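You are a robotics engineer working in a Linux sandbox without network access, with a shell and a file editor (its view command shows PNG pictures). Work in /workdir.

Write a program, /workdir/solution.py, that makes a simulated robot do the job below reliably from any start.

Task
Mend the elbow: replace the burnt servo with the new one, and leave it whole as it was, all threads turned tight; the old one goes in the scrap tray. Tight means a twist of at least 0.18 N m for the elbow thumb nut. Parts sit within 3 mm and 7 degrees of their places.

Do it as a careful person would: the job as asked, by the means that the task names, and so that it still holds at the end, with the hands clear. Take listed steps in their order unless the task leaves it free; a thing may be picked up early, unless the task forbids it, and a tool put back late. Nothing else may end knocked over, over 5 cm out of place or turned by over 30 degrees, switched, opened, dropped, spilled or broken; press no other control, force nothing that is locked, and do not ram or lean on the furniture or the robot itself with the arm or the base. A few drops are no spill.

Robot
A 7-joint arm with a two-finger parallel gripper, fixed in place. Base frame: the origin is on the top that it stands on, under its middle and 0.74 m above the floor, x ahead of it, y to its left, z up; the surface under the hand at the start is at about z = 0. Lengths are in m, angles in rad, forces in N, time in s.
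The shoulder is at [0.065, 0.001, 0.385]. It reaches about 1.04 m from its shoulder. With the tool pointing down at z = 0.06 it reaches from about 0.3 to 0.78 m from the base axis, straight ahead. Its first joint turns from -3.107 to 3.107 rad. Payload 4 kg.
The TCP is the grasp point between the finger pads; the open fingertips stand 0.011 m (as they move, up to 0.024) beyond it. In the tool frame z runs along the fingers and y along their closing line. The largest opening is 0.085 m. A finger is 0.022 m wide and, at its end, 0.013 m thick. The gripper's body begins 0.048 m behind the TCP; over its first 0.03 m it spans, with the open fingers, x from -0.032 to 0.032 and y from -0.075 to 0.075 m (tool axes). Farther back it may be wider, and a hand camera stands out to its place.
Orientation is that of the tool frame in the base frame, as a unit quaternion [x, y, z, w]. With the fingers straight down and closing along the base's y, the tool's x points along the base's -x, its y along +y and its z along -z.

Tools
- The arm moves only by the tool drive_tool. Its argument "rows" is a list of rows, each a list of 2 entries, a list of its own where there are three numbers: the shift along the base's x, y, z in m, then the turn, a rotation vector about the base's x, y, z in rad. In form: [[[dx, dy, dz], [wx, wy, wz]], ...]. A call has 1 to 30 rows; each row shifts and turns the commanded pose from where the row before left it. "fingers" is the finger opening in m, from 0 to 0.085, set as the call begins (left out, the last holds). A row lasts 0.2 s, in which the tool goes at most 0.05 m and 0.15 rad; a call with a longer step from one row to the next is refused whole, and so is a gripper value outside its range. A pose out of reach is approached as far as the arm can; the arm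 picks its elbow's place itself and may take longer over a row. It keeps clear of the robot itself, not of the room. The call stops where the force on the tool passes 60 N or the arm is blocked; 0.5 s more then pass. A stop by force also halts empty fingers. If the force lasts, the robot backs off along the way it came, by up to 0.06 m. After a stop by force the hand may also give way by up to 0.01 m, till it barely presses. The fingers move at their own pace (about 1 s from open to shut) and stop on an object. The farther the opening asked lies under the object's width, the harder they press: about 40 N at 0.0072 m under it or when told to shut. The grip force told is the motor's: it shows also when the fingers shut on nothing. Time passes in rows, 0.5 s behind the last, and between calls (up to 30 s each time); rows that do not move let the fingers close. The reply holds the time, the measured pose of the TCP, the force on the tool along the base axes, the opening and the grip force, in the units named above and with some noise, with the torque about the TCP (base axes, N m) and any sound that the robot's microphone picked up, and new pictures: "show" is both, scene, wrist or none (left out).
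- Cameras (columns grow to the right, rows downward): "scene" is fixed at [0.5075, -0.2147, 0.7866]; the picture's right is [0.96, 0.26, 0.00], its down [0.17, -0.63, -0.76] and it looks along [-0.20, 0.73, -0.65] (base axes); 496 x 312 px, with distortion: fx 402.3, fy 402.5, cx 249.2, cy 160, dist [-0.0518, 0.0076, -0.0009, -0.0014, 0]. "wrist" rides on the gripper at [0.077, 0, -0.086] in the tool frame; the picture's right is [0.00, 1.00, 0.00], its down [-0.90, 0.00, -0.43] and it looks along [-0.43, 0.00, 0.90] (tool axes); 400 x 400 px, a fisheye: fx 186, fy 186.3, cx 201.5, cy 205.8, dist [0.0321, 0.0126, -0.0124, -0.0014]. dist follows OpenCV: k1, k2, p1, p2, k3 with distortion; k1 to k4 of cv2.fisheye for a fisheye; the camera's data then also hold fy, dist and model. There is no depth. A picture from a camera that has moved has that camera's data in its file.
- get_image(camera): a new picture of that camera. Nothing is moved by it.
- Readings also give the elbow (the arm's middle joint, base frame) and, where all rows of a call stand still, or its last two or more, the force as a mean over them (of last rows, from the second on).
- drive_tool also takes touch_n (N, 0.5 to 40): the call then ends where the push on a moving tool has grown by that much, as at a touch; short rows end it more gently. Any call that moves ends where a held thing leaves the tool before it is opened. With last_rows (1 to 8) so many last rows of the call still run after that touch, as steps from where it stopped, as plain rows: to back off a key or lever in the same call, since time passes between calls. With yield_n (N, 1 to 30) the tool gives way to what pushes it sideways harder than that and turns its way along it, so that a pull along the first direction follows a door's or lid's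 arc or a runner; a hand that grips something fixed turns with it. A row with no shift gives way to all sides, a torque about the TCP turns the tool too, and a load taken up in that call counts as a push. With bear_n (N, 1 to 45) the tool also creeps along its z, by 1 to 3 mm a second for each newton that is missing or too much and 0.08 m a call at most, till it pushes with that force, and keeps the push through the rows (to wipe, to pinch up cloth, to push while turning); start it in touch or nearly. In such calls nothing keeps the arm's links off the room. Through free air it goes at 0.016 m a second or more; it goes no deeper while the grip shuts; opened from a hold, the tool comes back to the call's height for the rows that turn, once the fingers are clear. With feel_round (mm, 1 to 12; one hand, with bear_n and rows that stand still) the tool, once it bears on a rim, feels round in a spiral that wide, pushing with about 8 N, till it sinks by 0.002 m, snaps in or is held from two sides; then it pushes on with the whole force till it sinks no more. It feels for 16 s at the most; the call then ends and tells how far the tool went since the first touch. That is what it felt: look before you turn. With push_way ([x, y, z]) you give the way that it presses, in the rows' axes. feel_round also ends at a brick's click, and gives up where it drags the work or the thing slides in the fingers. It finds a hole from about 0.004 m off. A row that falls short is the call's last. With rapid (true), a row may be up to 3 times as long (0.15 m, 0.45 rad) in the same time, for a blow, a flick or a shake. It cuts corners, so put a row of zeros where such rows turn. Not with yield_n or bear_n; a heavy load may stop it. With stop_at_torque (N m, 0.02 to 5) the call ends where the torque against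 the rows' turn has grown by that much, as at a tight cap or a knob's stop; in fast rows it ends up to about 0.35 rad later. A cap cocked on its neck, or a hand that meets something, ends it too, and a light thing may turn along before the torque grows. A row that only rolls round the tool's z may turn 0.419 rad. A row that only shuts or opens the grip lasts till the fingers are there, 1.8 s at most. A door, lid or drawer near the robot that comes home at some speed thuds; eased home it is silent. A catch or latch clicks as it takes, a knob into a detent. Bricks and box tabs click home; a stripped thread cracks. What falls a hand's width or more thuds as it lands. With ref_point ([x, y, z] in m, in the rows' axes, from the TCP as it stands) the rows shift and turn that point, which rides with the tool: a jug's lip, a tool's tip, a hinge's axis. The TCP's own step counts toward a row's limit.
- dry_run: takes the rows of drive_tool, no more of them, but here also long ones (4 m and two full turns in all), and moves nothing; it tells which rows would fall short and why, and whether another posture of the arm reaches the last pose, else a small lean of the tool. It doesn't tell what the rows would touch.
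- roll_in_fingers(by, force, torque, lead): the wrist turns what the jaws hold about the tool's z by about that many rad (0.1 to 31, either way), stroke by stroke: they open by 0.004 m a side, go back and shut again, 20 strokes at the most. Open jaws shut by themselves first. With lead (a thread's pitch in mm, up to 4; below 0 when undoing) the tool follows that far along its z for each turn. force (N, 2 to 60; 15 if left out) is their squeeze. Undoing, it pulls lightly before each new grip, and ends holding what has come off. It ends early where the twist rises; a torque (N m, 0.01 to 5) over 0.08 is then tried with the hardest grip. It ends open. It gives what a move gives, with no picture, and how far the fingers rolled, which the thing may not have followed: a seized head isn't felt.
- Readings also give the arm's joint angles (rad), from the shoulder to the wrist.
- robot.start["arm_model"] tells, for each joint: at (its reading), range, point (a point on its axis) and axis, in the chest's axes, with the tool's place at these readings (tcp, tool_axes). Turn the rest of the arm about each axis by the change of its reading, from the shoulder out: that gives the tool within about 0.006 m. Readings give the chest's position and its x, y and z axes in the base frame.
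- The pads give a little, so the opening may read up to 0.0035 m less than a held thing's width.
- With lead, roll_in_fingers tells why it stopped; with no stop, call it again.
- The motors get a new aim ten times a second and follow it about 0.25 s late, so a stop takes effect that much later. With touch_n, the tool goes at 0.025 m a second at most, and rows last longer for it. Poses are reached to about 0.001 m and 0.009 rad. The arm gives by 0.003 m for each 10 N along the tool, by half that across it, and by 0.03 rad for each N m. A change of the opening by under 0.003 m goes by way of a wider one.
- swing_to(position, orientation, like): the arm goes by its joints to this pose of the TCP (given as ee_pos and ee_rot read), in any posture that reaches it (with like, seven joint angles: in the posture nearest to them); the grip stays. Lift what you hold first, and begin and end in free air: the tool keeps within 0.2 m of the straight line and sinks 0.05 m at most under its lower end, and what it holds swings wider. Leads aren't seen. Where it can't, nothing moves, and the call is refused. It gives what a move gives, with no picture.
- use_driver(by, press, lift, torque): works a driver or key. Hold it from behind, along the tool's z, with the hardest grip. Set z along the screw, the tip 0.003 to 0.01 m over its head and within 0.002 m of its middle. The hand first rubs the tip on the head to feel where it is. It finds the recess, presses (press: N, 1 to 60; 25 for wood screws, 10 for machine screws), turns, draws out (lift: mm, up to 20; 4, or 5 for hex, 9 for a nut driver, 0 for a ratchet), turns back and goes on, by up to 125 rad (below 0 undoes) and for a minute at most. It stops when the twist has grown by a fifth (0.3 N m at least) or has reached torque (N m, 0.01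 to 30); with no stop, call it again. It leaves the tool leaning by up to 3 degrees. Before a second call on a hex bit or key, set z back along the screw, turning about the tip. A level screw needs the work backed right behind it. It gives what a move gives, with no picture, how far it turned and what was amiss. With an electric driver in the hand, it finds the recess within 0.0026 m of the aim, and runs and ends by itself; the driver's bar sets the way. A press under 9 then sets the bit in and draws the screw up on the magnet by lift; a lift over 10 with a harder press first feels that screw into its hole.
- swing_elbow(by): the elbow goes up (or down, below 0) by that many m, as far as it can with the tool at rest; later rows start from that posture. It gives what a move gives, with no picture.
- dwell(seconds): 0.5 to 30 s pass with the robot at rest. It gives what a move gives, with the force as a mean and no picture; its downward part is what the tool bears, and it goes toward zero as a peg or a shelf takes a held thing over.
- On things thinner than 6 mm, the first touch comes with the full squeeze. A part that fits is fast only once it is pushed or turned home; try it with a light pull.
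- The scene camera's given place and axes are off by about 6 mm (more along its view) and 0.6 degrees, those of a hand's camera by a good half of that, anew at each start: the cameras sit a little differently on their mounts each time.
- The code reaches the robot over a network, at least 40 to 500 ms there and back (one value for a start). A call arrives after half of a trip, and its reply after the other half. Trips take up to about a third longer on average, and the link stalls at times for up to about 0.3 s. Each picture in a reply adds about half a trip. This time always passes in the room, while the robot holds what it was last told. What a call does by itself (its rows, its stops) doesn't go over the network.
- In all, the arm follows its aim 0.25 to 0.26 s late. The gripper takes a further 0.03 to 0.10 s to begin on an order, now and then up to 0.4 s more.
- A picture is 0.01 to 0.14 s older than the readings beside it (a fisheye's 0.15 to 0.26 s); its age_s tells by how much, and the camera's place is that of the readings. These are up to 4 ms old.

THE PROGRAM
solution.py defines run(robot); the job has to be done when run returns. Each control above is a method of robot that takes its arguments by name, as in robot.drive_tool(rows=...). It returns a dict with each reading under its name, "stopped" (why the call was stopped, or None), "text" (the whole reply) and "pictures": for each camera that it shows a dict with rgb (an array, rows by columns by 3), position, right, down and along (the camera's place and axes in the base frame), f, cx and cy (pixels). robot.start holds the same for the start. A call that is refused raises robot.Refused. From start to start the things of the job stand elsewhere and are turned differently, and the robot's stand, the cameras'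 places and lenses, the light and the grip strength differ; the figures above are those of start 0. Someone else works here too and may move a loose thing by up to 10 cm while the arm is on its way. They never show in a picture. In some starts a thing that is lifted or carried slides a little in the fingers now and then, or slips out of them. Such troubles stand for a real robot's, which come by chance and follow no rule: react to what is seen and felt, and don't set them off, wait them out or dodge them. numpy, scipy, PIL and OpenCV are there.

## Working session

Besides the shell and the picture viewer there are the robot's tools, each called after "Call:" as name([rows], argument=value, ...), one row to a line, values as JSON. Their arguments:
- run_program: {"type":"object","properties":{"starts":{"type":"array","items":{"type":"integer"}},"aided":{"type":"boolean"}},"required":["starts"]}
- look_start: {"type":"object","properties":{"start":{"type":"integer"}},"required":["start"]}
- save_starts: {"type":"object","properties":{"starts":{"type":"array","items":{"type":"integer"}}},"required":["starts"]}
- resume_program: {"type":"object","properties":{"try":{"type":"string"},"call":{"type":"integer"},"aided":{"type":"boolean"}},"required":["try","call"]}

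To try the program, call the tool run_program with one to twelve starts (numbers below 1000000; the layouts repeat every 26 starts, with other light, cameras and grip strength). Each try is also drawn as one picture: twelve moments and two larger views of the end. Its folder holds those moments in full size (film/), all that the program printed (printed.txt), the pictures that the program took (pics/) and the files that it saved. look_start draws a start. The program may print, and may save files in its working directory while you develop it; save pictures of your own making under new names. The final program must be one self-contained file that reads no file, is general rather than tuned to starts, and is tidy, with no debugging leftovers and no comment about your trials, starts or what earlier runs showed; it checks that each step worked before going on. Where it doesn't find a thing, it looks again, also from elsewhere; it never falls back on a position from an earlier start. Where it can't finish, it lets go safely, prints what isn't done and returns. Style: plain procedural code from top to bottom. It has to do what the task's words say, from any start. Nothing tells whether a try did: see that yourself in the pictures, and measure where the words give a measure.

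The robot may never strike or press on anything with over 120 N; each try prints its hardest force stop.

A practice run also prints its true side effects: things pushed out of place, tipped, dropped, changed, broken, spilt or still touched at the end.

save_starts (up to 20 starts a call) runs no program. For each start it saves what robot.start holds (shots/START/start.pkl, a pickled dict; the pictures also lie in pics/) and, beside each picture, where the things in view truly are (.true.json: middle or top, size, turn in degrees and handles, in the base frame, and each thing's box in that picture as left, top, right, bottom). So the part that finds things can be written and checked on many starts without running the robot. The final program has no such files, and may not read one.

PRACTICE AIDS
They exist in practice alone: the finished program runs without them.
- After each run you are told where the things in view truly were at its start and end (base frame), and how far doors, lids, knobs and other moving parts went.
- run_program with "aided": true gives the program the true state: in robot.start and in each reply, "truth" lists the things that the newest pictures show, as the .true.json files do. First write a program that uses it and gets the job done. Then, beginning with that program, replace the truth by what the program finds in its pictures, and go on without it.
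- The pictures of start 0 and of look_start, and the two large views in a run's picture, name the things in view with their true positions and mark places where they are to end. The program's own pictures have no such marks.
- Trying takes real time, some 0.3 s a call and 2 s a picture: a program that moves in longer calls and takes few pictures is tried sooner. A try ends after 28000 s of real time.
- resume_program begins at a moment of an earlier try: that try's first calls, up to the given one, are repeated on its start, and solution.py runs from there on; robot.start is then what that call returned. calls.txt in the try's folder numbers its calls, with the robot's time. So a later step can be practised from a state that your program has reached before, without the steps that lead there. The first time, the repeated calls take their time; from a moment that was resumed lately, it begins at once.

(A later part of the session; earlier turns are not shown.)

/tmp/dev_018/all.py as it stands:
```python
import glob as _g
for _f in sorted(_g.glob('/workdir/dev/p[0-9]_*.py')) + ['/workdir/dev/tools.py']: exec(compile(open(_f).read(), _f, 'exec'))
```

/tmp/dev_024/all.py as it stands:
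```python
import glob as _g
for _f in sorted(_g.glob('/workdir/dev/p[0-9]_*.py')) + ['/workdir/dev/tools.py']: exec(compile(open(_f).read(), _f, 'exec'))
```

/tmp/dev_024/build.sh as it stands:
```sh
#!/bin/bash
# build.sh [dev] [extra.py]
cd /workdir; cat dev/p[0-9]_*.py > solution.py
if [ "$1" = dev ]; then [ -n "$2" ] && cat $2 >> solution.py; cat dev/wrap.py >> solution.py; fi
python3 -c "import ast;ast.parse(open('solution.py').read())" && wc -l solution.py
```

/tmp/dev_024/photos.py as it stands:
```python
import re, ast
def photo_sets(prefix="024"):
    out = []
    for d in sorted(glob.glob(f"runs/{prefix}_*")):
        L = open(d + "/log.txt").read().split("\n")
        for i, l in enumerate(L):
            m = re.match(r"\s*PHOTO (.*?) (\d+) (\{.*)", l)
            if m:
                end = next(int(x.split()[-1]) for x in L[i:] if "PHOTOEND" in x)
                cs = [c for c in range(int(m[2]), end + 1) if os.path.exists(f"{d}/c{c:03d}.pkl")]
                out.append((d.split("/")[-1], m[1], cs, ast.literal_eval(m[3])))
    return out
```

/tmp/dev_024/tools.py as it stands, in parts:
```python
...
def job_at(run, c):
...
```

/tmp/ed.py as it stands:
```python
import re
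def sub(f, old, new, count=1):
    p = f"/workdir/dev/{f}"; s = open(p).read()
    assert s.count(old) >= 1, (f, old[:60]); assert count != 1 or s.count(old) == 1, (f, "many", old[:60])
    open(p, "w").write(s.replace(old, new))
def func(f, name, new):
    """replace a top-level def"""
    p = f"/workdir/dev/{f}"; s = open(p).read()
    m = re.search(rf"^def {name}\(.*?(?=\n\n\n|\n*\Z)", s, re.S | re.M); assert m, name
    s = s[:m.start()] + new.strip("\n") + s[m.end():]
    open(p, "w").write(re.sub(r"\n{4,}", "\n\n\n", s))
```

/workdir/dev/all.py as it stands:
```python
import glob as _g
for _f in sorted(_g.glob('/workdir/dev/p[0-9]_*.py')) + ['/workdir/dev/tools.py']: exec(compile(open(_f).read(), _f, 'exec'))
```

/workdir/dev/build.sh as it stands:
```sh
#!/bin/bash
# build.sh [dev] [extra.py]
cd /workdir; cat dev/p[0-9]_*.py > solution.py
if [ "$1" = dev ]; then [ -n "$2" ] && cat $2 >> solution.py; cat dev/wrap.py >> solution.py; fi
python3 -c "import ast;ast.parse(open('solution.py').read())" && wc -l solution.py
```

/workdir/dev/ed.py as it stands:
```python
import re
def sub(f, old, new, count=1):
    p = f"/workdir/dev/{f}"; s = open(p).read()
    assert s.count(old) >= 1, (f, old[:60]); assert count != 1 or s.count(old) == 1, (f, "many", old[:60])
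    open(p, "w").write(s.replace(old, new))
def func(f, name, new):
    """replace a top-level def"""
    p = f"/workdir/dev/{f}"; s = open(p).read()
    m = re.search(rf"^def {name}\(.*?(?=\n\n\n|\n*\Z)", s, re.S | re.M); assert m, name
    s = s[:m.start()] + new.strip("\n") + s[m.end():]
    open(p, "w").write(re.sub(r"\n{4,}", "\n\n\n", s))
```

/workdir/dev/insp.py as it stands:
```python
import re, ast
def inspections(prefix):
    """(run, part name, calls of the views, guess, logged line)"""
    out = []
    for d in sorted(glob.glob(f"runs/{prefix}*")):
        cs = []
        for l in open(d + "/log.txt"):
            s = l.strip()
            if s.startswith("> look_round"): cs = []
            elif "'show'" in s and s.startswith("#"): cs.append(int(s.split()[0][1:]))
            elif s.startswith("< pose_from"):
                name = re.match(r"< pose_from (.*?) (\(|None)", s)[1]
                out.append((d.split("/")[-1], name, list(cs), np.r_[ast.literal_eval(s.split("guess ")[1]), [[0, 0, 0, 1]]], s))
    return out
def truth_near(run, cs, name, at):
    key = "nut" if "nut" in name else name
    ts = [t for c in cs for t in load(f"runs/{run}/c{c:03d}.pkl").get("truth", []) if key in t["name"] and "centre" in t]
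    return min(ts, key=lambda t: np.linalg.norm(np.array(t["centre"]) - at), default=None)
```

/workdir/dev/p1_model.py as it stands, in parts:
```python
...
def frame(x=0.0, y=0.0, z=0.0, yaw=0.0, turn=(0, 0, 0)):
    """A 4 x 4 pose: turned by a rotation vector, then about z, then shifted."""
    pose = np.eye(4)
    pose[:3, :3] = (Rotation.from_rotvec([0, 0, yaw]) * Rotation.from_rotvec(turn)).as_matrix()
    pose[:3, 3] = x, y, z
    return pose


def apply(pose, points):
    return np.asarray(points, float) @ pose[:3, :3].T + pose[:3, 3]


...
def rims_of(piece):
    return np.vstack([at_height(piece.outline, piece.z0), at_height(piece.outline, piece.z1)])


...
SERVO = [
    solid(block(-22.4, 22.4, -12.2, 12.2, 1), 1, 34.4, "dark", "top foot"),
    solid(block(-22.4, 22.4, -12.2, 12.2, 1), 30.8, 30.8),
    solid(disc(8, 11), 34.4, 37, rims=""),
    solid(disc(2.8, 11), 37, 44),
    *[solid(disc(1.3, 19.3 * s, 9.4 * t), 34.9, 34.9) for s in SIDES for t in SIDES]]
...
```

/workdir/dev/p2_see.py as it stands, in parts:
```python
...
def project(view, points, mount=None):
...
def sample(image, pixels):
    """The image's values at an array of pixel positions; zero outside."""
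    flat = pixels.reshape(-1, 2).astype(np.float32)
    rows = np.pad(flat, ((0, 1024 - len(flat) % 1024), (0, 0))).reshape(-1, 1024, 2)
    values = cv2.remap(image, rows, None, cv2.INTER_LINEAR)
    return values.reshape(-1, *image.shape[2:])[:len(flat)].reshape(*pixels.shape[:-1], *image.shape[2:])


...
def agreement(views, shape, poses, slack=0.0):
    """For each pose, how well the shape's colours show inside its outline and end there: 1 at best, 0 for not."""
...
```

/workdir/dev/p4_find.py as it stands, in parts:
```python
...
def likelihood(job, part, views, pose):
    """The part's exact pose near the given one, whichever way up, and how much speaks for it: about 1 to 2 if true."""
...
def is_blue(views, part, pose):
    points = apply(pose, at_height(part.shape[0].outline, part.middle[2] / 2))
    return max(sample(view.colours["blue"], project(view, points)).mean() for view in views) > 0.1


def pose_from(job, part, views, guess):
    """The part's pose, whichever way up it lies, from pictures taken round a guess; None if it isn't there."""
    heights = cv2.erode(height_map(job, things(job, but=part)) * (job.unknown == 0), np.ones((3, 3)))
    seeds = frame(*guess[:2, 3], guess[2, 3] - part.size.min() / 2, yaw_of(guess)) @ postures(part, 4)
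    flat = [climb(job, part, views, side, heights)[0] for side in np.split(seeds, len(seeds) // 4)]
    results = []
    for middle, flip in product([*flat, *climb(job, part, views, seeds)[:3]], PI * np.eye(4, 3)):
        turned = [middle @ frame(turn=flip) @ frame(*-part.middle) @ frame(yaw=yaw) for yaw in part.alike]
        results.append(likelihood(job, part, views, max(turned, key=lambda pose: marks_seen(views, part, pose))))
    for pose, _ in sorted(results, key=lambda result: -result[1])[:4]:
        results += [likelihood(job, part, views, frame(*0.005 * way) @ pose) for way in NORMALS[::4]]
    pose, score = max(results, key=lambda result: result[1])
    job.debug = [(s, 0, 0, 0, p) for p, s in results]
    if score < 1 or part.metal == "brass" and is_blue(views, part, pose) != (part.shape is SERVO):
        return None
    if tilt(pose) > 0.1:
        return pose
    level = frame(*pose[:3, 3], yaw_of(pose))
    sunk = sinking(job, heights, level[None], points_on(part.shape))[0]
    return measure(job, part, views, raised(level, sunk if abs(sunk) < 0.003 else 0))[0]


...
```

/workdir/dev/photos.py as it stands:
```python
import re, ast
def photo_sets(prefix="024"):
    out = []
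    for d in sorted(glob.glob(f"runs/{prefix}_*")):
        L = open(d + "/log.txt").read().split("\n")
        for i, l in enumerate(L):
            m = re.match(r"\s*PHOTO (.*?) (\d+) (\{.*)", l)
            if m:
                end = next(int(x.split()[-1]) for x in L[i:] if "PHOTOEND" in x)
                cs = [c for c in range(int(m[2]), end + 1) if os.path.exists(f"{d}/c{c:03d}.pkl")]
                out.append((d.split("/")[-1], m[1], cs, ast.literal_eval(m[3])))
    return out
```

View /workdir/pics/t.png

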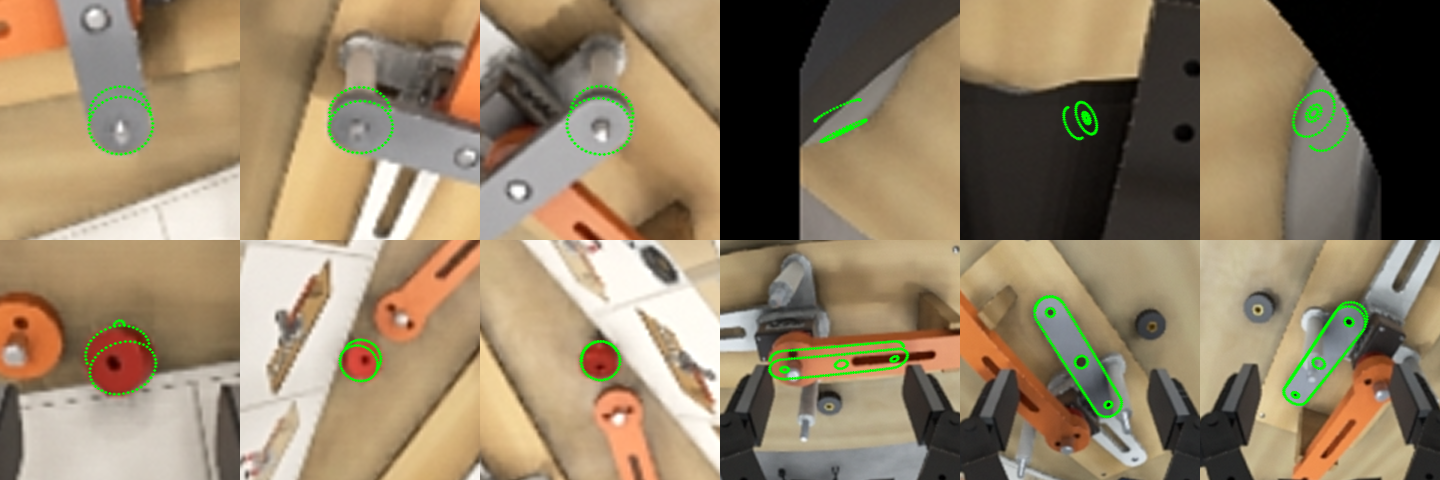

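```bash
cd /workdir; cat > /tmp/ev2.py <<'EOF'
exec(open('dev/all.py').read()); exec(open('dev/insp.py').read()); exec(open('dev/photos.py').read())
from multiprocessing import Pool
cv2.setNumThreads(1)
I = inspections("025") + [(run, name, cs[1:], frame(*np.array(t['centre']) + [0.004, -0.003, 0.003], 1.0), "") for run, name, cs, t in photo_sets()]
def one(k):
    run, name, cs, g, s = I[k]
    if not cs: return None
    job = job_at(run, cs[0])[0]; part = next(p for p in job.parts if p.name == name); views = [job_at(run, c)[2] for c in cs]
    pose = pose_from(job, part, views, g)
    R = sorted(job.debug, key=lambda r: -r[0]); p = R[0][4]; likelihood(job, part, views, p)
    t = truth_near(run, cs, name, g[:3, 3]); there = t is not None and np.linalg.norm(g[:2, 3] - t['centre'][:2]) < 0.03
    ag = [agreement([v], part.shape, p[None], -0.001)[0] for v in views]
    # brightness at the middle against wood
    lights = []
    for v in views:
        px = project(v, apply(p, rims_of(part.shape[0]) * 0.75 + 0.25 * part.middle)); g_ = np.log(sample(v.rgb, px)[:, 1] + 8)
        lights.append(np.median(g_) - np.median(np.log(v.rgb[..., 1] + 8)[(v.colours["wood"] > .5) & (v.clear > 0)]))
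    return k, name, there, R[0][0], job.last, np.round(ag, 2), np.round(lights, 2), p
with Pool(2) as pool: out = [o for o in pool.map(one, range(len(I))) if o]
pickle.dump(out, open("/tmp/ev2.pkl", "wb"))
for o in out:
    if "nut" in o[1] or not o[2]: print(o[0], o[1], o[2], "%.2f" % o[3], np.round(o[4], 2), o[5], o[6])
EOF
OMP_NUM_THREADS=1 python3 /tmp/ev2.py
```

```text
0 front nut True 1.96 [ 0.93  0.91 -0.45  0.45] [0.78 0.97 0.99] [-0.21 -1.1  -0.71]
1 back nut False 1.43 [  0.8    0.41 -12.03   0.89] [0.47 0.53 0.22] [-0.16 -0.26  0.09]
2 back nut False 1.25 [   0.71    0.55 -124.03    0.  ] [0.56 0.   0.27] [-0.24 -1.52 -0.16]
3 back nut False 0.77 [  0.45   0.39 -24.82   3.78] [0.43 0.49 0.19] [-0.17 -0.25  0.07]
4 back nut False 0.71 [  0.45   0.4  -22.12   3.38] [0.21 0.5  0.47] [ 0.08 -0.25 -0.17]
5 back nut False 0.86 [ 0.34  0.39 -2.4   0.  ] [0.   0.62 0.56] [-0.68 -0.96 -0.33]
6 back nut False 0.43 [ 0.33  0.15 -2.27  2.27] [0.01 0.44 0.  ] [-0.27 -1.05 -0.81]
7 back nut False 0.98 [  0.5    0.23 -24.14   1.94] [0.25 0.04 0.37] [-1.07 -0.18 -0.3 ]
8 back nut False 0.64 [  0.46   0.38 -18.66   3.86] [0.22 0.44 0.48] [ 0.06 -0.24 -0.18]
9 back nut False 0.91 [  0.54   0.4  -11.53   0.82] [0.47 0.5  0.26] [-0.17 -0.24  0.09]
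10 back nut False 0.86 [   0.38    0.41 -122.47    0.  ] [0.38 0.53 0.34] [-1.42 -0.39 -1.01]
17 new servo False 0.36 [0.27 0.22 6.85 0.  ] [0.27 0.22 0.08] [-0.16 -0.06 -0.03]
18 new servo False 0.13 [   0.1     0.04 -124.64    0.28] [0.07 0.06 0.  ] [-0.29 -0.86 -0.83]
19 new servo False 0.38 [  0.28   0.3  -12.26   2.26] [0.22 0.63 0.02] [-0.12 -0.17  0.04]
20 new servo False 0.32 [ 0.16  0.08 -0.25  0.25] [0.05 0.15 0.04] [-0.16 -0.45 -0.37]
21 new servo False 0.25 [0.2  0.13 3.56 0.  ] [-0.01 -0.06  0.42] [-0.2  -0.2  -0.17]
22 new servo False 0.37 [  0.28   0.31 -10.26   0.36] [0.03 0.19 0.64] [ 0.06 -0.11 -0.24]
23 new servo False 0.36 [ 0.31  0.1  -1.27  1.27] [ 0.15 -0.05  0.19] [-0.24 -0.25 -0.67]
24 new servo False 0.57 [   0.15    0.5  -195.89    1.11] [0.34 0.28 0.56] [-0.86 -1.02 -1.15]
25 front nut True 1.99 [ 0.93  0.96 -0.02  0.02] [0.91 0.99 1.  ] [-0.38 -1.05 -0.62]
26 back nut True 1.92 [0.91 0.89 0.23 0.  ] [0.98 0.96 0.74] [-0.72 -1.02 -0.52]
28 front nut False 0.99 [ 0.55  0.24 -0.72  1.12] [0.39 0.11 0.24] [-0.65 -0.34 -0.74]
29 front nut True 1.67 [  0.83   0.64 -15.21   0.21] [0.57 0.68 0.69] [-0.35 -1.11 -0.74]
30 front nut True 1.87 [ 0.87  0.89 -0.16  0.16] [0.74 0.96 0.97] [-0.48 -1.09 -0.57]
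31 back nut True 1.77 [ 0.85  0.89 -0.52  0.52] [0.84 0.98 0.85] [-0.78 -1.15 -0.49]
33 front nut True 1.79 [ 0.92  0.67 -0.29  0.09] [0.75 0.97 0.29] [-0.72 -1.12 -0.06]
34 back nut True 1.58 [ 0.84  0.47 -5.58  0.26] [0.46 0.38 0.58] [-0.72 -1.03 -0.37]
36 forearm False 1.78 [0.82 1.   0.43 0.  ] [1. 1. 1.] [-0.28 -0.21 -0.03]
37 forearm False 2.58 [0.93 0.99 0.49 0.  ] [0.99 1.   0.99] [-0.13 -0.48 -0.4 ]
38 horn False 1.70 [ 0.82  0.78 -0.37  0.37] [0.86 0.86 0.61] [-1.03 -1.33  0.01]
39 burnt servo False 1.59 [ 0.71  0.59 -2.68  0.07] [0.53 0.74 0.5 ] [-0.77 -0.82 -0.36]
40 burnt servo False 0.68 [  0.27   0.37 -67.67   0.58] [0.41 0.36 0.34] [-0.15 -0.46 -0.52]
41 burnt servo False 0.93 [0.38 0.17 0.52 0.  ] [0.36 0.14 0.02] [-0.66 -0.46 -0.48]
42 burnt servo False 0.49 [  0.37  -0.   -19.5    1.76] [-0.29  0.05  0.22] [-0.5  -0.16 -0.78]
43 burnt servo False 0.36 [   0.13    0.24 -188.62    0.  ] [0.14 0.18 0.26] [-0.53 -1.18 -1.04]
44 burnt servo False 1.91 [  0.69   0.74 -43.48   0.65] [0.74 0.7  0.79] [-0.74 -1.13 -0.5 ]
45 new servo False 1.64 [ 0.64  0.55 -1.92  0.14] [0.33 0.7  0.62] [-0.35 -0.81 -0.71]
46 new servo False 1.78 [0.66 0.66 0.74 0.  ] [0.62 0.59 0.78] [-0.85 -0.99 -0.49]
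47 new servo False 0.71 [  0.72   0.3  -40.82   5.86] [0.31 0.45 0.21] [ 0.13 -0.07 -0.05]
48 new servo False 2.06 [0.71 0.7  0.56 0.  ] [0.75 0.69 0.66] [-0.93 -1.04 -0.95]
49 front nut True 1.37 [ 0.67  0.72 -0.46  0.46] [0.82 0.66 0.69] [-1.   -1.09 -0.91]
50 back nut False 0.56 [  0.47   0.34 -20.23   4.21] [-0.01  0.67  0.34] [ 0.02 -0.29 -0.09]
51 back nut False 0.64 [  0.6    0.31 -26.53   4.69] [ 0.32  0.67 -0.08] [-0.12 -0.32 -0.1 ]
52 back nut False 0.82 [   0.45    0.42 -114.14    0.  ] [0.42 0.34 0.49] [-0.55 -0.61 -0.51]
53 back nut False 0.71 [  0.51   0.34 -25.81   4.03] [0.41 0.6  0.  ] [-0.1  -0.28  0.04]
54 back nut False 0.67 [ 0.31  0.3  -2.57  2.37] [0.13 0.57 0.23] [ 0.34 -0.45 -0.12]
55 back nut False 0.71 [  0.71   0.36 -25.42   5.82] [ 0.36  0.61 -0.01] [-0.08 -0.52  0.07]
56 back nut False 0.83 [  0.41   0.24 -22.19   0.89] [ 0.57 -0.03  0.21] [-0.6  -0.27 -0.95]
57 back nut False 0.51 [ 0.32  0.06 -0.9   0.9 ] [ 0.13 -0.    0.11] [-0.08  0.09 -0.06]
59 front nut True 1.62 [0.77 0.84 0.69 0.  ] [0.99 0.94 0.6 ] [-1.15 -0.79 -0.81]
60 back nut True 1.78 [0.85 0.92 0.9  0.  ] [0.98 0.92 0.87] [-1.05 -0.92 -0.84]
64 front nut True 1.37 [0.62 0.8  1.38 0.  ] [0.93 0.67] [-0.77 -1.06]
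65 back nut True 1.79 [0.83 0.94 0.59 0.  ] [0.94 0.95] [-1.18 -0.8 ]
71 front nut True 1.90 [0.93 0.9  0.48 0.  ] [0.95 0.91 0.84] [-1.   -1.14 -0.84]
76 front nut True 1.67 [0.78 0.81 0.65 0.  ] [0.57 0.79 0.73] [-1.07 -0.74 -1.25]
```

```bash
cd /workdir; cat > /tmp/e2.py <<'EOF'
exec(open('/workdir/dev/ed.py').read())
sub("p4_find.py", """    if score < 1 or part.metal == "brass" and is_blue(views, part, pose) != (part.shape is SERVO):
        return None""", """    colour = np.mean([agreement([view], part.shape, pose[None], -0.001) for view in views])
    if score < 1.1 or colour < 0.43 or part.metal == "brass" and is_blue(views, part, pose) != (part.shape is SERVO):
        return None""")
EOF
python3 /tmp/e2.py; dev/build.sh dev
```

```text
1668 solution.py
```

Call:
run_program(starts=[130,133,140,144,129,107,105,123], aided=true)

```text
start 130: the program ran to its end; ended at 1485 s after 350 calls; force stops 0; side effects: none; picture: runs/026_start130/film.png
truly, at the start (base frame, m): new servo middle [0.124, 0.261, 0.022], turned -131.0 degrees; forearm link middle [0.34, 0.416, 0.083], turned 45.0 degrees; bearing bridge middle [0.294, 0.371, 0.089], turned 45.0 degrees; elbow thumb nut middle [0.33, 0.335, 0.102], turned 45.0 degrees; elbow thumb nut middle [0.259, 0.406, 0.102], turned 45.0 degrees; burnt servo middle [0.286, 0.363, 0.044], turned 45.0 degrees; scrap top [0.461, 0.684, 0.004], turned 80.0 degrees
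truly, at the end (base frame, m): new servo middle [0.286, 0.363, 0.044], turned 45.0 degrees; forearm link middle [0.34, 0.416, 0.083], turned 45.0 degrees; bearing bridge middle [0.294, 0.37, 0.089], turned 45.0 degrees; elbow thumb nut middle [0.33, 0.335, 0.102], turned -82.0 degrees; elbow thumb nut middle [0.259, 0.406, 0.102], turned -27.0 degrees; burnt servo middle [0.457, 0.68, 0.026], turned -100.0 degrees; scrap top [0.461, 0.684, 0.004], turned 80.0 degrees; scrap tray middle [0.461, 0.684, 0.018], turned 80.0 degrees; output flange middle [0.655, 0.632, 0.029], turned 58.0 degrees; elbow leaflet middle [0.045, 0.446, 0.133], turned 58.0 degrees; orange filament spool middle [0.358, 0.957, 0.033], turned 62.0 degrees
Done: the new servo is in, both nuts are tight, and the burnt servo is in the tray.
calls 350 cpu 88

start 133: the program ran to its end; ended at 1316 s after 285 calls; force stops 0; side effects: none; picture: runs/026_start133/film.png
truly, at the start (base frame, m): new servo middle [0.521, 0.078, 0.022], turned -102.0 degrees; servo horn middle [0.471, 0.194, 0.069], turned 45.0 degrees; forearm link middle [0.517, 0.24, 0.083], turned 45.0 degrees; bearing bridge middle [0.471, 0.194, 0.089], turned 45.0 degrees; elbow thumb nut middle [0.506, 0.158, 0.102], turned 45.0 degrees; elbow thumb nut middle [0.436, 0.229, 0.102], turned 45.0 degrees; burnt servo middle [0.463, 0.186, 0.044], turned 45.0 degrees; scrap top [0.655, 0.389, 0.004], turned 64.0 degrees; elbow leaflet middle [0.278, 0.424, 0.133], turned 57.0 degrees
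truly, at the end (base frame, m): new servo middle [0.463, 0.186, 0.044], turned 45.0 degrees; servo horn middle [0.471, 0.194, 0.069], turned 44.0 degrees; forearm link middle [0.517, 0.24, 0.083], turned 45.0 degrees; bearing bridge middle [0.472, 0.194, 0.089], turned 45.0 degrees; elbow thumb nut middle [0.506, 0.158, 0.102], turned 156.0 degrees; elbow thumb nut middle [0.436, 0.229, 0.102], turned 3.0 degrees; burnt servo middle [0.653, 0.391, 0.026], turned 64.0 degrees; scrap top [0.655, 0.389, 0.004], turned 64.0 degrees; scrap tray middle [0.655, 0.389, 0.018], turned 64.0 degrees; output flange middle [0.832, 0.455, 0.029], turned 58.0 degrees; elbow leaflet middle [0.278, 0.424, 0.133], turned 57.0 degrees
Done: the new servo is in, both nuts are tight, and the burnt servo is in the tray.
calls 285 cpu 65

start 140: the program ran to its end; ended at 1351 s after 310 calls; force stops 0; side effects: none; picture: runs/026_start140/film.png
truly, at the start (base frame, m): new servo middle [0.017, -0.323, 0.022], turned -116.0 degrees; forearm link middle [0.204, -0.552, 0.083], turned -45.0 degrees; bearing bridge middle [0.158, -0.506, 0.089], turned -45.0 degrees; elbow thumb nut middle [0.123, -0.542, 0.102], turned -45.0 degrees; elbow thumb nut middle [0.194, -0.471, 0.102], turned -45.0 degrees; burnt servo middle [0.151, -0.499, 0.044], turned -45.0 degrees; scrap top [0.482, -0.686, 0.004], turned -86.0 degrees; elbow leaflet middle [0.351, -0.306, 0.133], turned -61.0 degrees
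truly, at the end (base frame, m): new servo middle [0.15, -0.499, 0.044], turned -45.0 degrees; forearm link middle [0.204, -0.552, 0.083], turned -45.0 degrees; bearing bridge middle [0.159, -0.507, 0.089], turned -45.0 degrees; elbow thumb nut middle [0.123, -0.542, 0.102], turned 20.0 degrees; elbow thumb nut middle [0.194, -0.471, 0.102], turned 30.0 degrees; burnt servo middle [0.477, -0.676, 0.026], turned 93.0 degrees; scrap top [0.482, -0.686, 0.004], turned -86.0 degrees; scrap tray middle [0.482, -0.686, 0.018], turned -86.0 degrees; elbow leaflet middle [0.351, -0.306, 0.133], turned -61.0 degrees; output flange middle [0.42, -0.867, 0.029], turned -32.0 degrees; orange filament spool middle [0.745, -0.57, 0.033], turned -28.0 degrees
Done: the new servo is in, both nuts are tight, and the burnt servo is in the tray.
calls 310 cpu 94

start 144: the program ran to its end; ended at 1393 s after 295 calls; force stops 0; side effects: none; picture: runs/026_start144/film.png
truly, at the start (base frame, m): new servo middle [0.735, 0.12, 0.022], turned -76.0 degrees; forearm link middle [0.715, -0.004, 0.083], turned 180.0 degrees; bearing bridge middle [0.78, -0.004, 0.089], turned 180.0 degrees; elbow thumb nut middle [0.78, 0.046, 0.102], turned 180.0 degrees; elbow thumb nut middle [0.78, -0.054, 0.102], turned 180.0 degrees; burnt servo middle [0.791, -0.004, 0.044], turned 180.0 degrees; scrap top [0.464, -0.112, 0.004], turned 172.0 degrees; scrap tray middle [0.464, -0.112, 0.018], turned 172.0 degrees; output flange middle [0.34, 0.066, 0.029], turned -167.0 degrees; elbow leaflet middle [0.806, -0.299, 0.133], turned 167.0 degrees
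truly, at the end (base frame, m): new servo middle [0.791, -0.005, 0.044], turned 180.0 degrees; servo horn middle [0.78, -0.005, 0.069], turned 180.0 degrees; forearm link middle [0.715, -0.004, 0.083], turned 180.0 degrees; bearing bridge middle [0.781, -0.005, 0.089], turned 180.0 degrees; elbow thumb nut middle [0.78, 0.046, 0.102], turned -73.0 degrees; elbow thumb nut middle [0.78, -0.054, 0.102], turned -41.0 degrees; burnt servo middle [0.466, -0.11, 0.026], turned 172.0 degrees; scrap top [0.464, -0.112, 0.004], turned 172.0 degrees; scrap tray middle [0.464, -0.112, 0.018], turned 172.0 degrees; output flange middle [0.34, 0.066, 0.029], turned -167.0 degrees; orange filament spool middle [0.32, -0.374, 0.033], turned -163.0 degrees; elbow leaflet middle [0.806, -0.299, 0.133], turned 167.0 degrees
Done: the new servo is in, both nuts are tight, and the burnt servo is in the tray.
calls 295 cpu 77

start 129: the program ran to its end; ended at 980 s after 328 calls; force stops 0; side effects: none; picture: runs/026_start129/film.png
truly, at the start (base frame, m): new servo middle [0.117, 0.251, 0.022], turned -174.0 degrees; forearm link middle [0.34, 0.416, 0.083], turned 45.0 degrees; bearing bridge middle [0.294, 0.371, 0.089], turned 45.0 degrees; elbow thumb nut middle [0.33, 0.335, 0.102], turned 45.0 degrees; elbow thumb nut middle [0.259, 0.406, 0.102], turned 45.0 degrees; burnt servo middle [0.286, 0.363, 0.044], turned 45.0 degrees; scrap top [0.473, 0.593, 0.004], turned 66.0 degrees
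truly, at the end (base frame, m): new servo middle [-0.058, 0.309, 0.022], turned -9.0 degrees; servo horn middle [0.023, 0.322, 0.01], turned 137.0 degrees; forearm link middle [0.586, 0.481, 0.012], turned 45.0 degrees; bearing bridge middle [0.437, 0.315, 0.005], turned -45.0 degrees; elbow thumb nut middle [0.327, 0.233, 0.008], turned -53.0 degrees; elbow thumb nut middle [0.112, 0.38, 0.008], turned 43.0 degrees; burnt servo middle [0.471, 0.594, 0.026], turned -115.0 degrees; scrap top [0.473, 0.593, 0.004], turned 66.0 degrees; elbow leaflet middle [0.089, 0.574, 0.133], turned 26.0 degrees
Going over it once more, as the new servo is nowhere to be seen.
Stopped, as the new servo is nowhere to be seen. Not done: fit the new servo; fit the horn; fit the forearm; fit the bridge; fit the back nut; fit the front nut.
calls 328 cpu 114

start 107: the program ran to its end; ended at 1342 s after 444 calls; force stops 0; side effects: none; picture: runs/026_start107/film.png
truly, at the start (base frame, m): new servo middle [0.521, 0.078, 0.022], turned -102.0 degrees; forearm link middle [0.517, 0.24, 0.083], turned 45.0 degrees; bearing bridge middle [0.471, 0.194, 0.089], turned 45.0 degrees; elbow thumb nut middle [0.506, 0.158, 0.102], turned 45.0 degrees; elbow thumb nut middle [0.436, 0.229, 0.102], turned 45.0 degrees; burnt servo middle [0.463, 0.186, 0.044], turned 45.0 degrees; scrap top [0.655, 0.389, 0.004], turned 64.0 degrees; elbow leaflet middle [0.278, 0.424, 0.133], turned 57.0 degrees
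truly, at the end (base frame, m): new servo middle [0.521, 0.078, 0.022], turned -102.0 degrees; servo horn middle [0.692, 0.23, 0.01], turned 45.0 degrees; forearm link middle [0.421, 0.327, 0.012], turned 35.0 degrees; bearing bridge middle [0.535, 0.486, 0.005], turned 90.0 degrees; elbow thumb nut middle [0.63, 0.185, 0.008], turned 131.0 degrees; elbow thumb nut middle [0.52, 0.396, 0.008], turned -90.0 degrees; burnt servo middle [0.692, 0.608, 0.022], turned 173.0 degrees; scrap top [0.655, 0.389, 0.004], turned 64.0 degrees; output flange middle [0.832, 0.455, 0.029], turned 58.0 degrees; scrap tray middle [0.655, 0.389, 0.018], turned 64.0 degrees; orange filament spool middle [0.535, 0.781, 0.033], turned 62.0 degrees
Going over it once more, as the burnt servo doesn't get into the tray.
Stopped, as the burnt servo doesn't get into the tray. Not done: put the burnt servo in the scrap tray; fit the new servo; fit the horn; fit the forearm; fit the bridge; fit the back nut; fit the front nut.
calls 444 cpu 151

start 105: the program ran to its end; ended at 1584 s after 449 calls; force stops 0; side effects: none; picture: runs/026_start105/film.png
truly, at the start (base frame, m): new servo middle [0.391, -0.04, 0.022], turned -160.0 degrees; forearm link middle [0.552, 0.204, 0.083], turned 45.0 degrees; bearing bridge middle [0.506, 0.158, 0.089], turned 45.0 degrees; elbow thumb nut middle [0.542, 0.123, 0.102], turned 45.0 degrees; elbow thumb nut middle [0.471, 0.194, 0.102], turned 45.0 degrees; burnt servo middle [0.499, 0.151, 0.044], turned 45.0 degrees; scrap top [0.688, 0.445, 0.004], turned 30.0 degrees; elbow leaflet middle [0.287, 0.388, 0.133], turned 55.0 degrees
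truly, at the end (base frame, m): new servo middle [0.499, 0.151, 0.044], turned 45.0 degrees; forearm link middle [0.552, 0.204, 0.083], turned 45.0 degrees; bearing bridge middle [0.506, 0.159, 0.089], turned 45.0 degrees; elbow thumb nut middle [0.542, 0.123, 0.102], turned 166.0 degrees; elbow thumb nut middle [0.471, 0.194, 0.102], turned -3.0 degrees; burnt servo middle [0.686, 0.438, 0.026], turned -150.0 degrees; scrap top [0.688, 0.445, 0.004], turned 30.0 degrees; scrap tray middle [0.688, 0.445, 0.018], turned 30.0 degrees; output flange middle [0.867, 0.42, 0.029], turned 58.0 degrees; elbow leaflet middle [0.287, 0.388, 0.133], turned 55.0 degrees; orange filament spool middle [0.57, 0.745, 0.033], turned 62.0 degrees
Done: the new servo is in, both nuts are tight, and the burnt servo is in the tray.
calls 449 cpu 145

start 123: the program ran to its end; ended at 1323 s after 286 calls; force stops 0; side effects: none; picture: runs/026_start123/film.png
truly, at the start (base frame, m): new servo middle [0.286, -0.197, 0.022], turned -115.0 degrees; forearm link middle [0.517, 0.169, 0.083], turned 45.0 degrees; bearing bridge middle [0.471, 0.123, 0.089], turned 45.0 degrees; elbow thumb nut middle [0.506, 0.088, 0.102], turned 45.0 degrees; elbow thumb nut middle [0.436, 0.158, 0.102], turned 45.0 degrees; burnt servo middle [0.463, 0.115, 0.044], turned 45.0 degrees; scrap top [0.63, 0.318, 0.004], turned 34.0 degrees
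truly, at the end (base frame, m): new servo middle [0.463, 0.116, 0.044], turned 45.0 degrees; forearm link middle [0.517, 0.169, 0.083], turned 45.0 degrees; bearing bridge middle [0.471, 0.124, 0.089], turned 45.0 degrees; elbow thumb nut middle [0.506, 0.088, 0.102], turned 161.0 degrees; elbow thumb nut middle [0.436, 0.158, 0.102], turned 173.0 degrees; burnt servo middle [0.628, 0.32, 0.026], turned 33.0 degrees; scrap top [0.63, 0.318, 0.004], turned 34.0 degrees; scrap tray middle [0.63, 0.318, 0.018], turned 34.0 degrees; output flange middle [0.832, 0.385, 0.029], turned 58.0 degrees; elbow leaflet middle [0.267, 0.438, 0.133], turned 50.0 degrees
Done: the new servo is in, both nuts are tight, and the burnt servo is in the tray.
calls 286 cpu 85
```

```bash
cd /workdir; python3 dev/odd.py 026_start129 200 | head -70; python3 dev/odd.py 026_start107 200 | head -60
```

```text
===== 026_start129
> take_off horn
    #122 < confirm horn False (-225.0 160.0 0.0 y89.5 t0.0) TRUE (-224.6 158.7 0.1 y91.6 t0.0) tilt 0 shares [0.67]
    #122 < search horn False (-225.0 160.0 0.0 y89.5 t0.0) TRUE (-224.6 158.7 0.1 y91.6 t0.0) tilt 0 shares [0.69]
    #122 > find horn
    #138 < find horn None (-224.5 159.3 -1.0 y-87.7 t0.0) TRUE (-224.6 158.7 0.1 y91.6 t0.0) tilt 0 shares [0.91, 0.91, 0.93, 0.92, 0.4, 0.37, 0.46, 0.43, 0.45, 0.44, 0.41, 0.4, 0.48, 0.48, 0.51, 0.48, 0.49, 0
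> put_on new servo
     #171 t728 drive 19  (-94.0 17.9 110.1 y148.6 t0.2) F [0.6, -0.2, -0.1] w0.2 q7 -0.52 el 0.71 STOP stopped in row 13: the held thing left the tool; the commanded pose is
    #171 < insert False (-94.9 19.3 69.1 y59.0 t0.2)
    #171 > put_down new servo
    #171 > note_loss new servo
    #173 > find new servo
    #185 < find new servo None (-137.5 106.5 40.5 y-13.8 t16.5) TRUE (-142.8 107.3 19.0 y-45.4 t0.0) tilt 164 shares [0.76, 0.76, 0.63, 0.63, 0.35, 0.35, 0.36, 0.36, 0.5, 0.5, 0.5, 0.48, 0.8, 0.8, 0.64, 0.64, 
    #194 > put_down new servo
    #213 > find new servo
    #237 < find new servo None (-298.9 178.6 22.6 y123.3 t89.9) TRUE (-286.1 159.8 23.1 y-45.4 t0.0) tilt 90 shares [0.4, 0.4, 0.37, 0.36, 0.33, 0.31, 0.27, 0.28, 0.66, 0.66, 0.62, 0.63, 0.65, 0.65, 0.63, 0.63
    #237 < grasp False grip [10.2 -2.1  8.5] [-37.6   2. ] (-319.9 192.8 124.5 y-178.2 t40.7)  shares [0.4] 0.67
    #245 < grasp False grip [16.3 -0.  21.9] [-52.7   0. ] (-285.8 193.3 143.9 y122.3 t89.2)  shares [0.73] 0
    #256 > put_down new servo
     #269 t909 drive 3  (-380.9 256.6 78.6 y-97.5 t42.9) F [0.5, -0.2, 0.8] w24.5 q7 2.90 el 0.53 STOP stopped in row 3: the arm was blocked (forearm on something outside);  the forearm leant on something,
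    #296 > find new servo
    #315 < RuntimeError the new servo is nowhere to be seen
    #315 < RuntimeError the new servo is nowhere to be seen
    #315 < RuntimeError the new servo is nowhere to be seen
    #315 < RuntimeError the new servo is nowhere to be seen
    #315 > find new servo
    #328 < RuntimeError the new servo is nowhere to be seen
    #328 < RuntimeError the new servo is nowhere to be seen
    #328 < RuntimeError the new servo is nowhere to be seen
===== 026_start107
> scrap burnt servo
     #134 t720 drive 7  (239.6 8.4 137.3 y107.4 t0.8) F [-0.4, 0.5, 1.3] w0.0 q7 -0.97 el 0.55 STOP stopped in row 7: the held thing left the tool; the commanded pose is
    #134 > note_loss burnt servo
    #136 > find burnt servo
    #151 < find burnt servo None (1.2 75.2 26.3 y-14.7 t72.8) TRUE (19.4 88.0 18.9 y-45.2 t0.0) tilt 100 shares [0.34, 0.34, 0.3, 0.29, 0.34, 0.33, 0.37, 0.4, 0.28, 0.26, 0.25, 0.25, 0.43, 0.43, 0.53, 0.53, 0.
     #160 t791 drive 1 {'fingers': 0} (20.6 86.2 51.2 y-142.3 t9.7) F [1.0, -1.5, 21.6] w32.5 q7 0.38 el 0.62  mean force: [0.04, -0.5, 12.23]
    #162 < grasp False grip [-16.9   1.   21. ] [57.3  1.9] (8.6 78.6 75.2 y0.4 t80.8)  shares [0.59] 0
    #167 < confirm burnt servo False (4.9 73.7 33.2 y0.1 t80.8) TRUE (7.4 100.0 17.9 y-45.2 t0.0) tilt 98 shares [0.22]
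    #168 > find burnt servo
    #191 < find burnt servo None (-10.0 86.3 21.0 y-4.2 t80.5) TRUE (7.4 100.0 17.9 y-45.2 t0.0) tilt 98 shares [0.32, 0.35, 0.29, 0.31, 0.32, 0.33, 0.3, 0.3, 0.36, 0.35, 0.31, 0.32, 0.62, 0.62, 0.5, 0.5, 0.35
    #191 < grasp False grip [-17.2  -0.6  19.2] [55.6  2. ] (-5.5 67.7 113.1 y-81.3 t75.9)  shares [0.32] 0.64
    #224 > find burnt servo
    #241 < find burnt servo None (437.6 140.6 -1.0 y124.4 t0.0) TRUE (437.5 141.1 -0.2 y124.8 t0.0) tilt 0 shares [0.73, 0.73, 0.76, 0.76, 0.38, 0.37, 0.38, 0.37, 0.3, 0.31, 0.28, 0.28, 0.73, 0.73, 0.76, 0.76,
    #241 < grasp False grip [-11.9  -0.4  26. ] [51.8  1.4] (401.0 119.5 92.2 y-19.8 t73.4)  shares [0.73] 0.77
    #251 < grasp False grip [-9.2 -6.9 39.9] [19.5 13.6] (414.6 142.2 43.3 y124.8 t0.0)  shares [0.86] 0
    #261 < grasp False grip [-9.7 -9.4 37.5] [19.5 13.6] (416.1 141.4 43.8 y124.7 t0.1)  shares [0.79] 0
    #271 < grasp False grip [-8.3 -6.  39.6] [19.6 14. ] (421.2 139.2 42.8 y125.7 t0.3)  shares [0.84] 0
    #281 < grasp False grip [-8.8 -7.  40. ] [19.4 14.6] (417.4 138.3 43.0 y125.7 t0.3)  shares [0.92] 0
    #291 < grasp False grip [-11.1  -6.2  39.5] [19.5 14.5] (419.2 137.8 44.5 y125.7 t0.4)  shares [0.85] 0
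    #301 < grasp False grip [-8.3 -6.7 39.5] [19.5 14.5] (419.7 140.8 44.8 y125.1 t0.4)  shares [0.88] 0
    #311 < grasp False grip [-9.7 -8.  38.5] [19.7 14.3] (419.4 139.7 44.8 y125.5 t0.4)  shares [0.88] 0
    #321 < grasp False grip [-8.8 -6.8 40.4] [19.7 14.5] (420.9 139.5 43.5 y125.8 t0.6)  shares [0.89] 0
    #321 < RuntimeError the burnt servo doesn't get into the tray
    #333 < grasp False grip [-9.5 -7.6 38.2] [19.8 14.9] (421.4 140.2 44.5 y126.4 t0.7)  shares [0.87] 0
    #343 < grasp False grip [-10.1  -6.3  40.4] [19.8 14.9] (422.4 137.2 43.1 y126.9 t0.7)  shares [0.88] 0
    #353 < grasp False grip [-9.  -7.5 38.6] [19.6 15.2] (421.2 139.6 45.0 y126.2 t0.7)  shares [0.85] 0
    #363 < grasp False grip [-9.4 -7.8 40.2] [19.9 15.1] (424.0 140.6 46.0 y126.6 t0.6)  shares [0.88] 0
    #373 < grasp False grip [-8.6 -8.1 39.8] [19.9 15.1] (424.6 138.7 43.8 y126.9 t0.7)  shares [0.87] 0
    #383 < grasp False grip [-8.1 -8.3 39.7] [19.9 15.4] (424.7 137.3 45.6 y127.3 t0.7)  shares [0.86] 0
    #393 < grasp False grip [-11.3  -5.9  37.8] [19.9 15.7] (425.4 137.3 45.1 y127.7 t0.8)  shares [0.85] 0
    #403 < grasp False grip [-9.  -6.1 39.1] [19.9 15.7] (424.8 139.0 44.7 y127.5 t0.9)  shares [0.8] 0
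    #413 < grasp False grip [-8.2 -8.9 39.3] [19.9 15.7] (425.0 139.4 45.7 y127.1 t0.9)  shares [0.83] 0
    #423 < grasp False grip [-10.2  -7.3  39.3] [20.3 15.6] (426.5 136.8 45.5 y128.1 t0.9)  shares [0.8] 0
    #433 < grasp False grip [-8.2 -7.9 38.6] [20.1 16.3] (426.3 137.6 45.6 y128.2 t0.8)  shares [0.78] 0
    #443 < grasp False grip [-9.4 -6.9 38.3] [20.  16.2] (425.7 136.0 45.4 y128.2 t1.0)  shares [0.78] 0
    #443 < RuntimeError the burnt servo doesn't get into the tray
```

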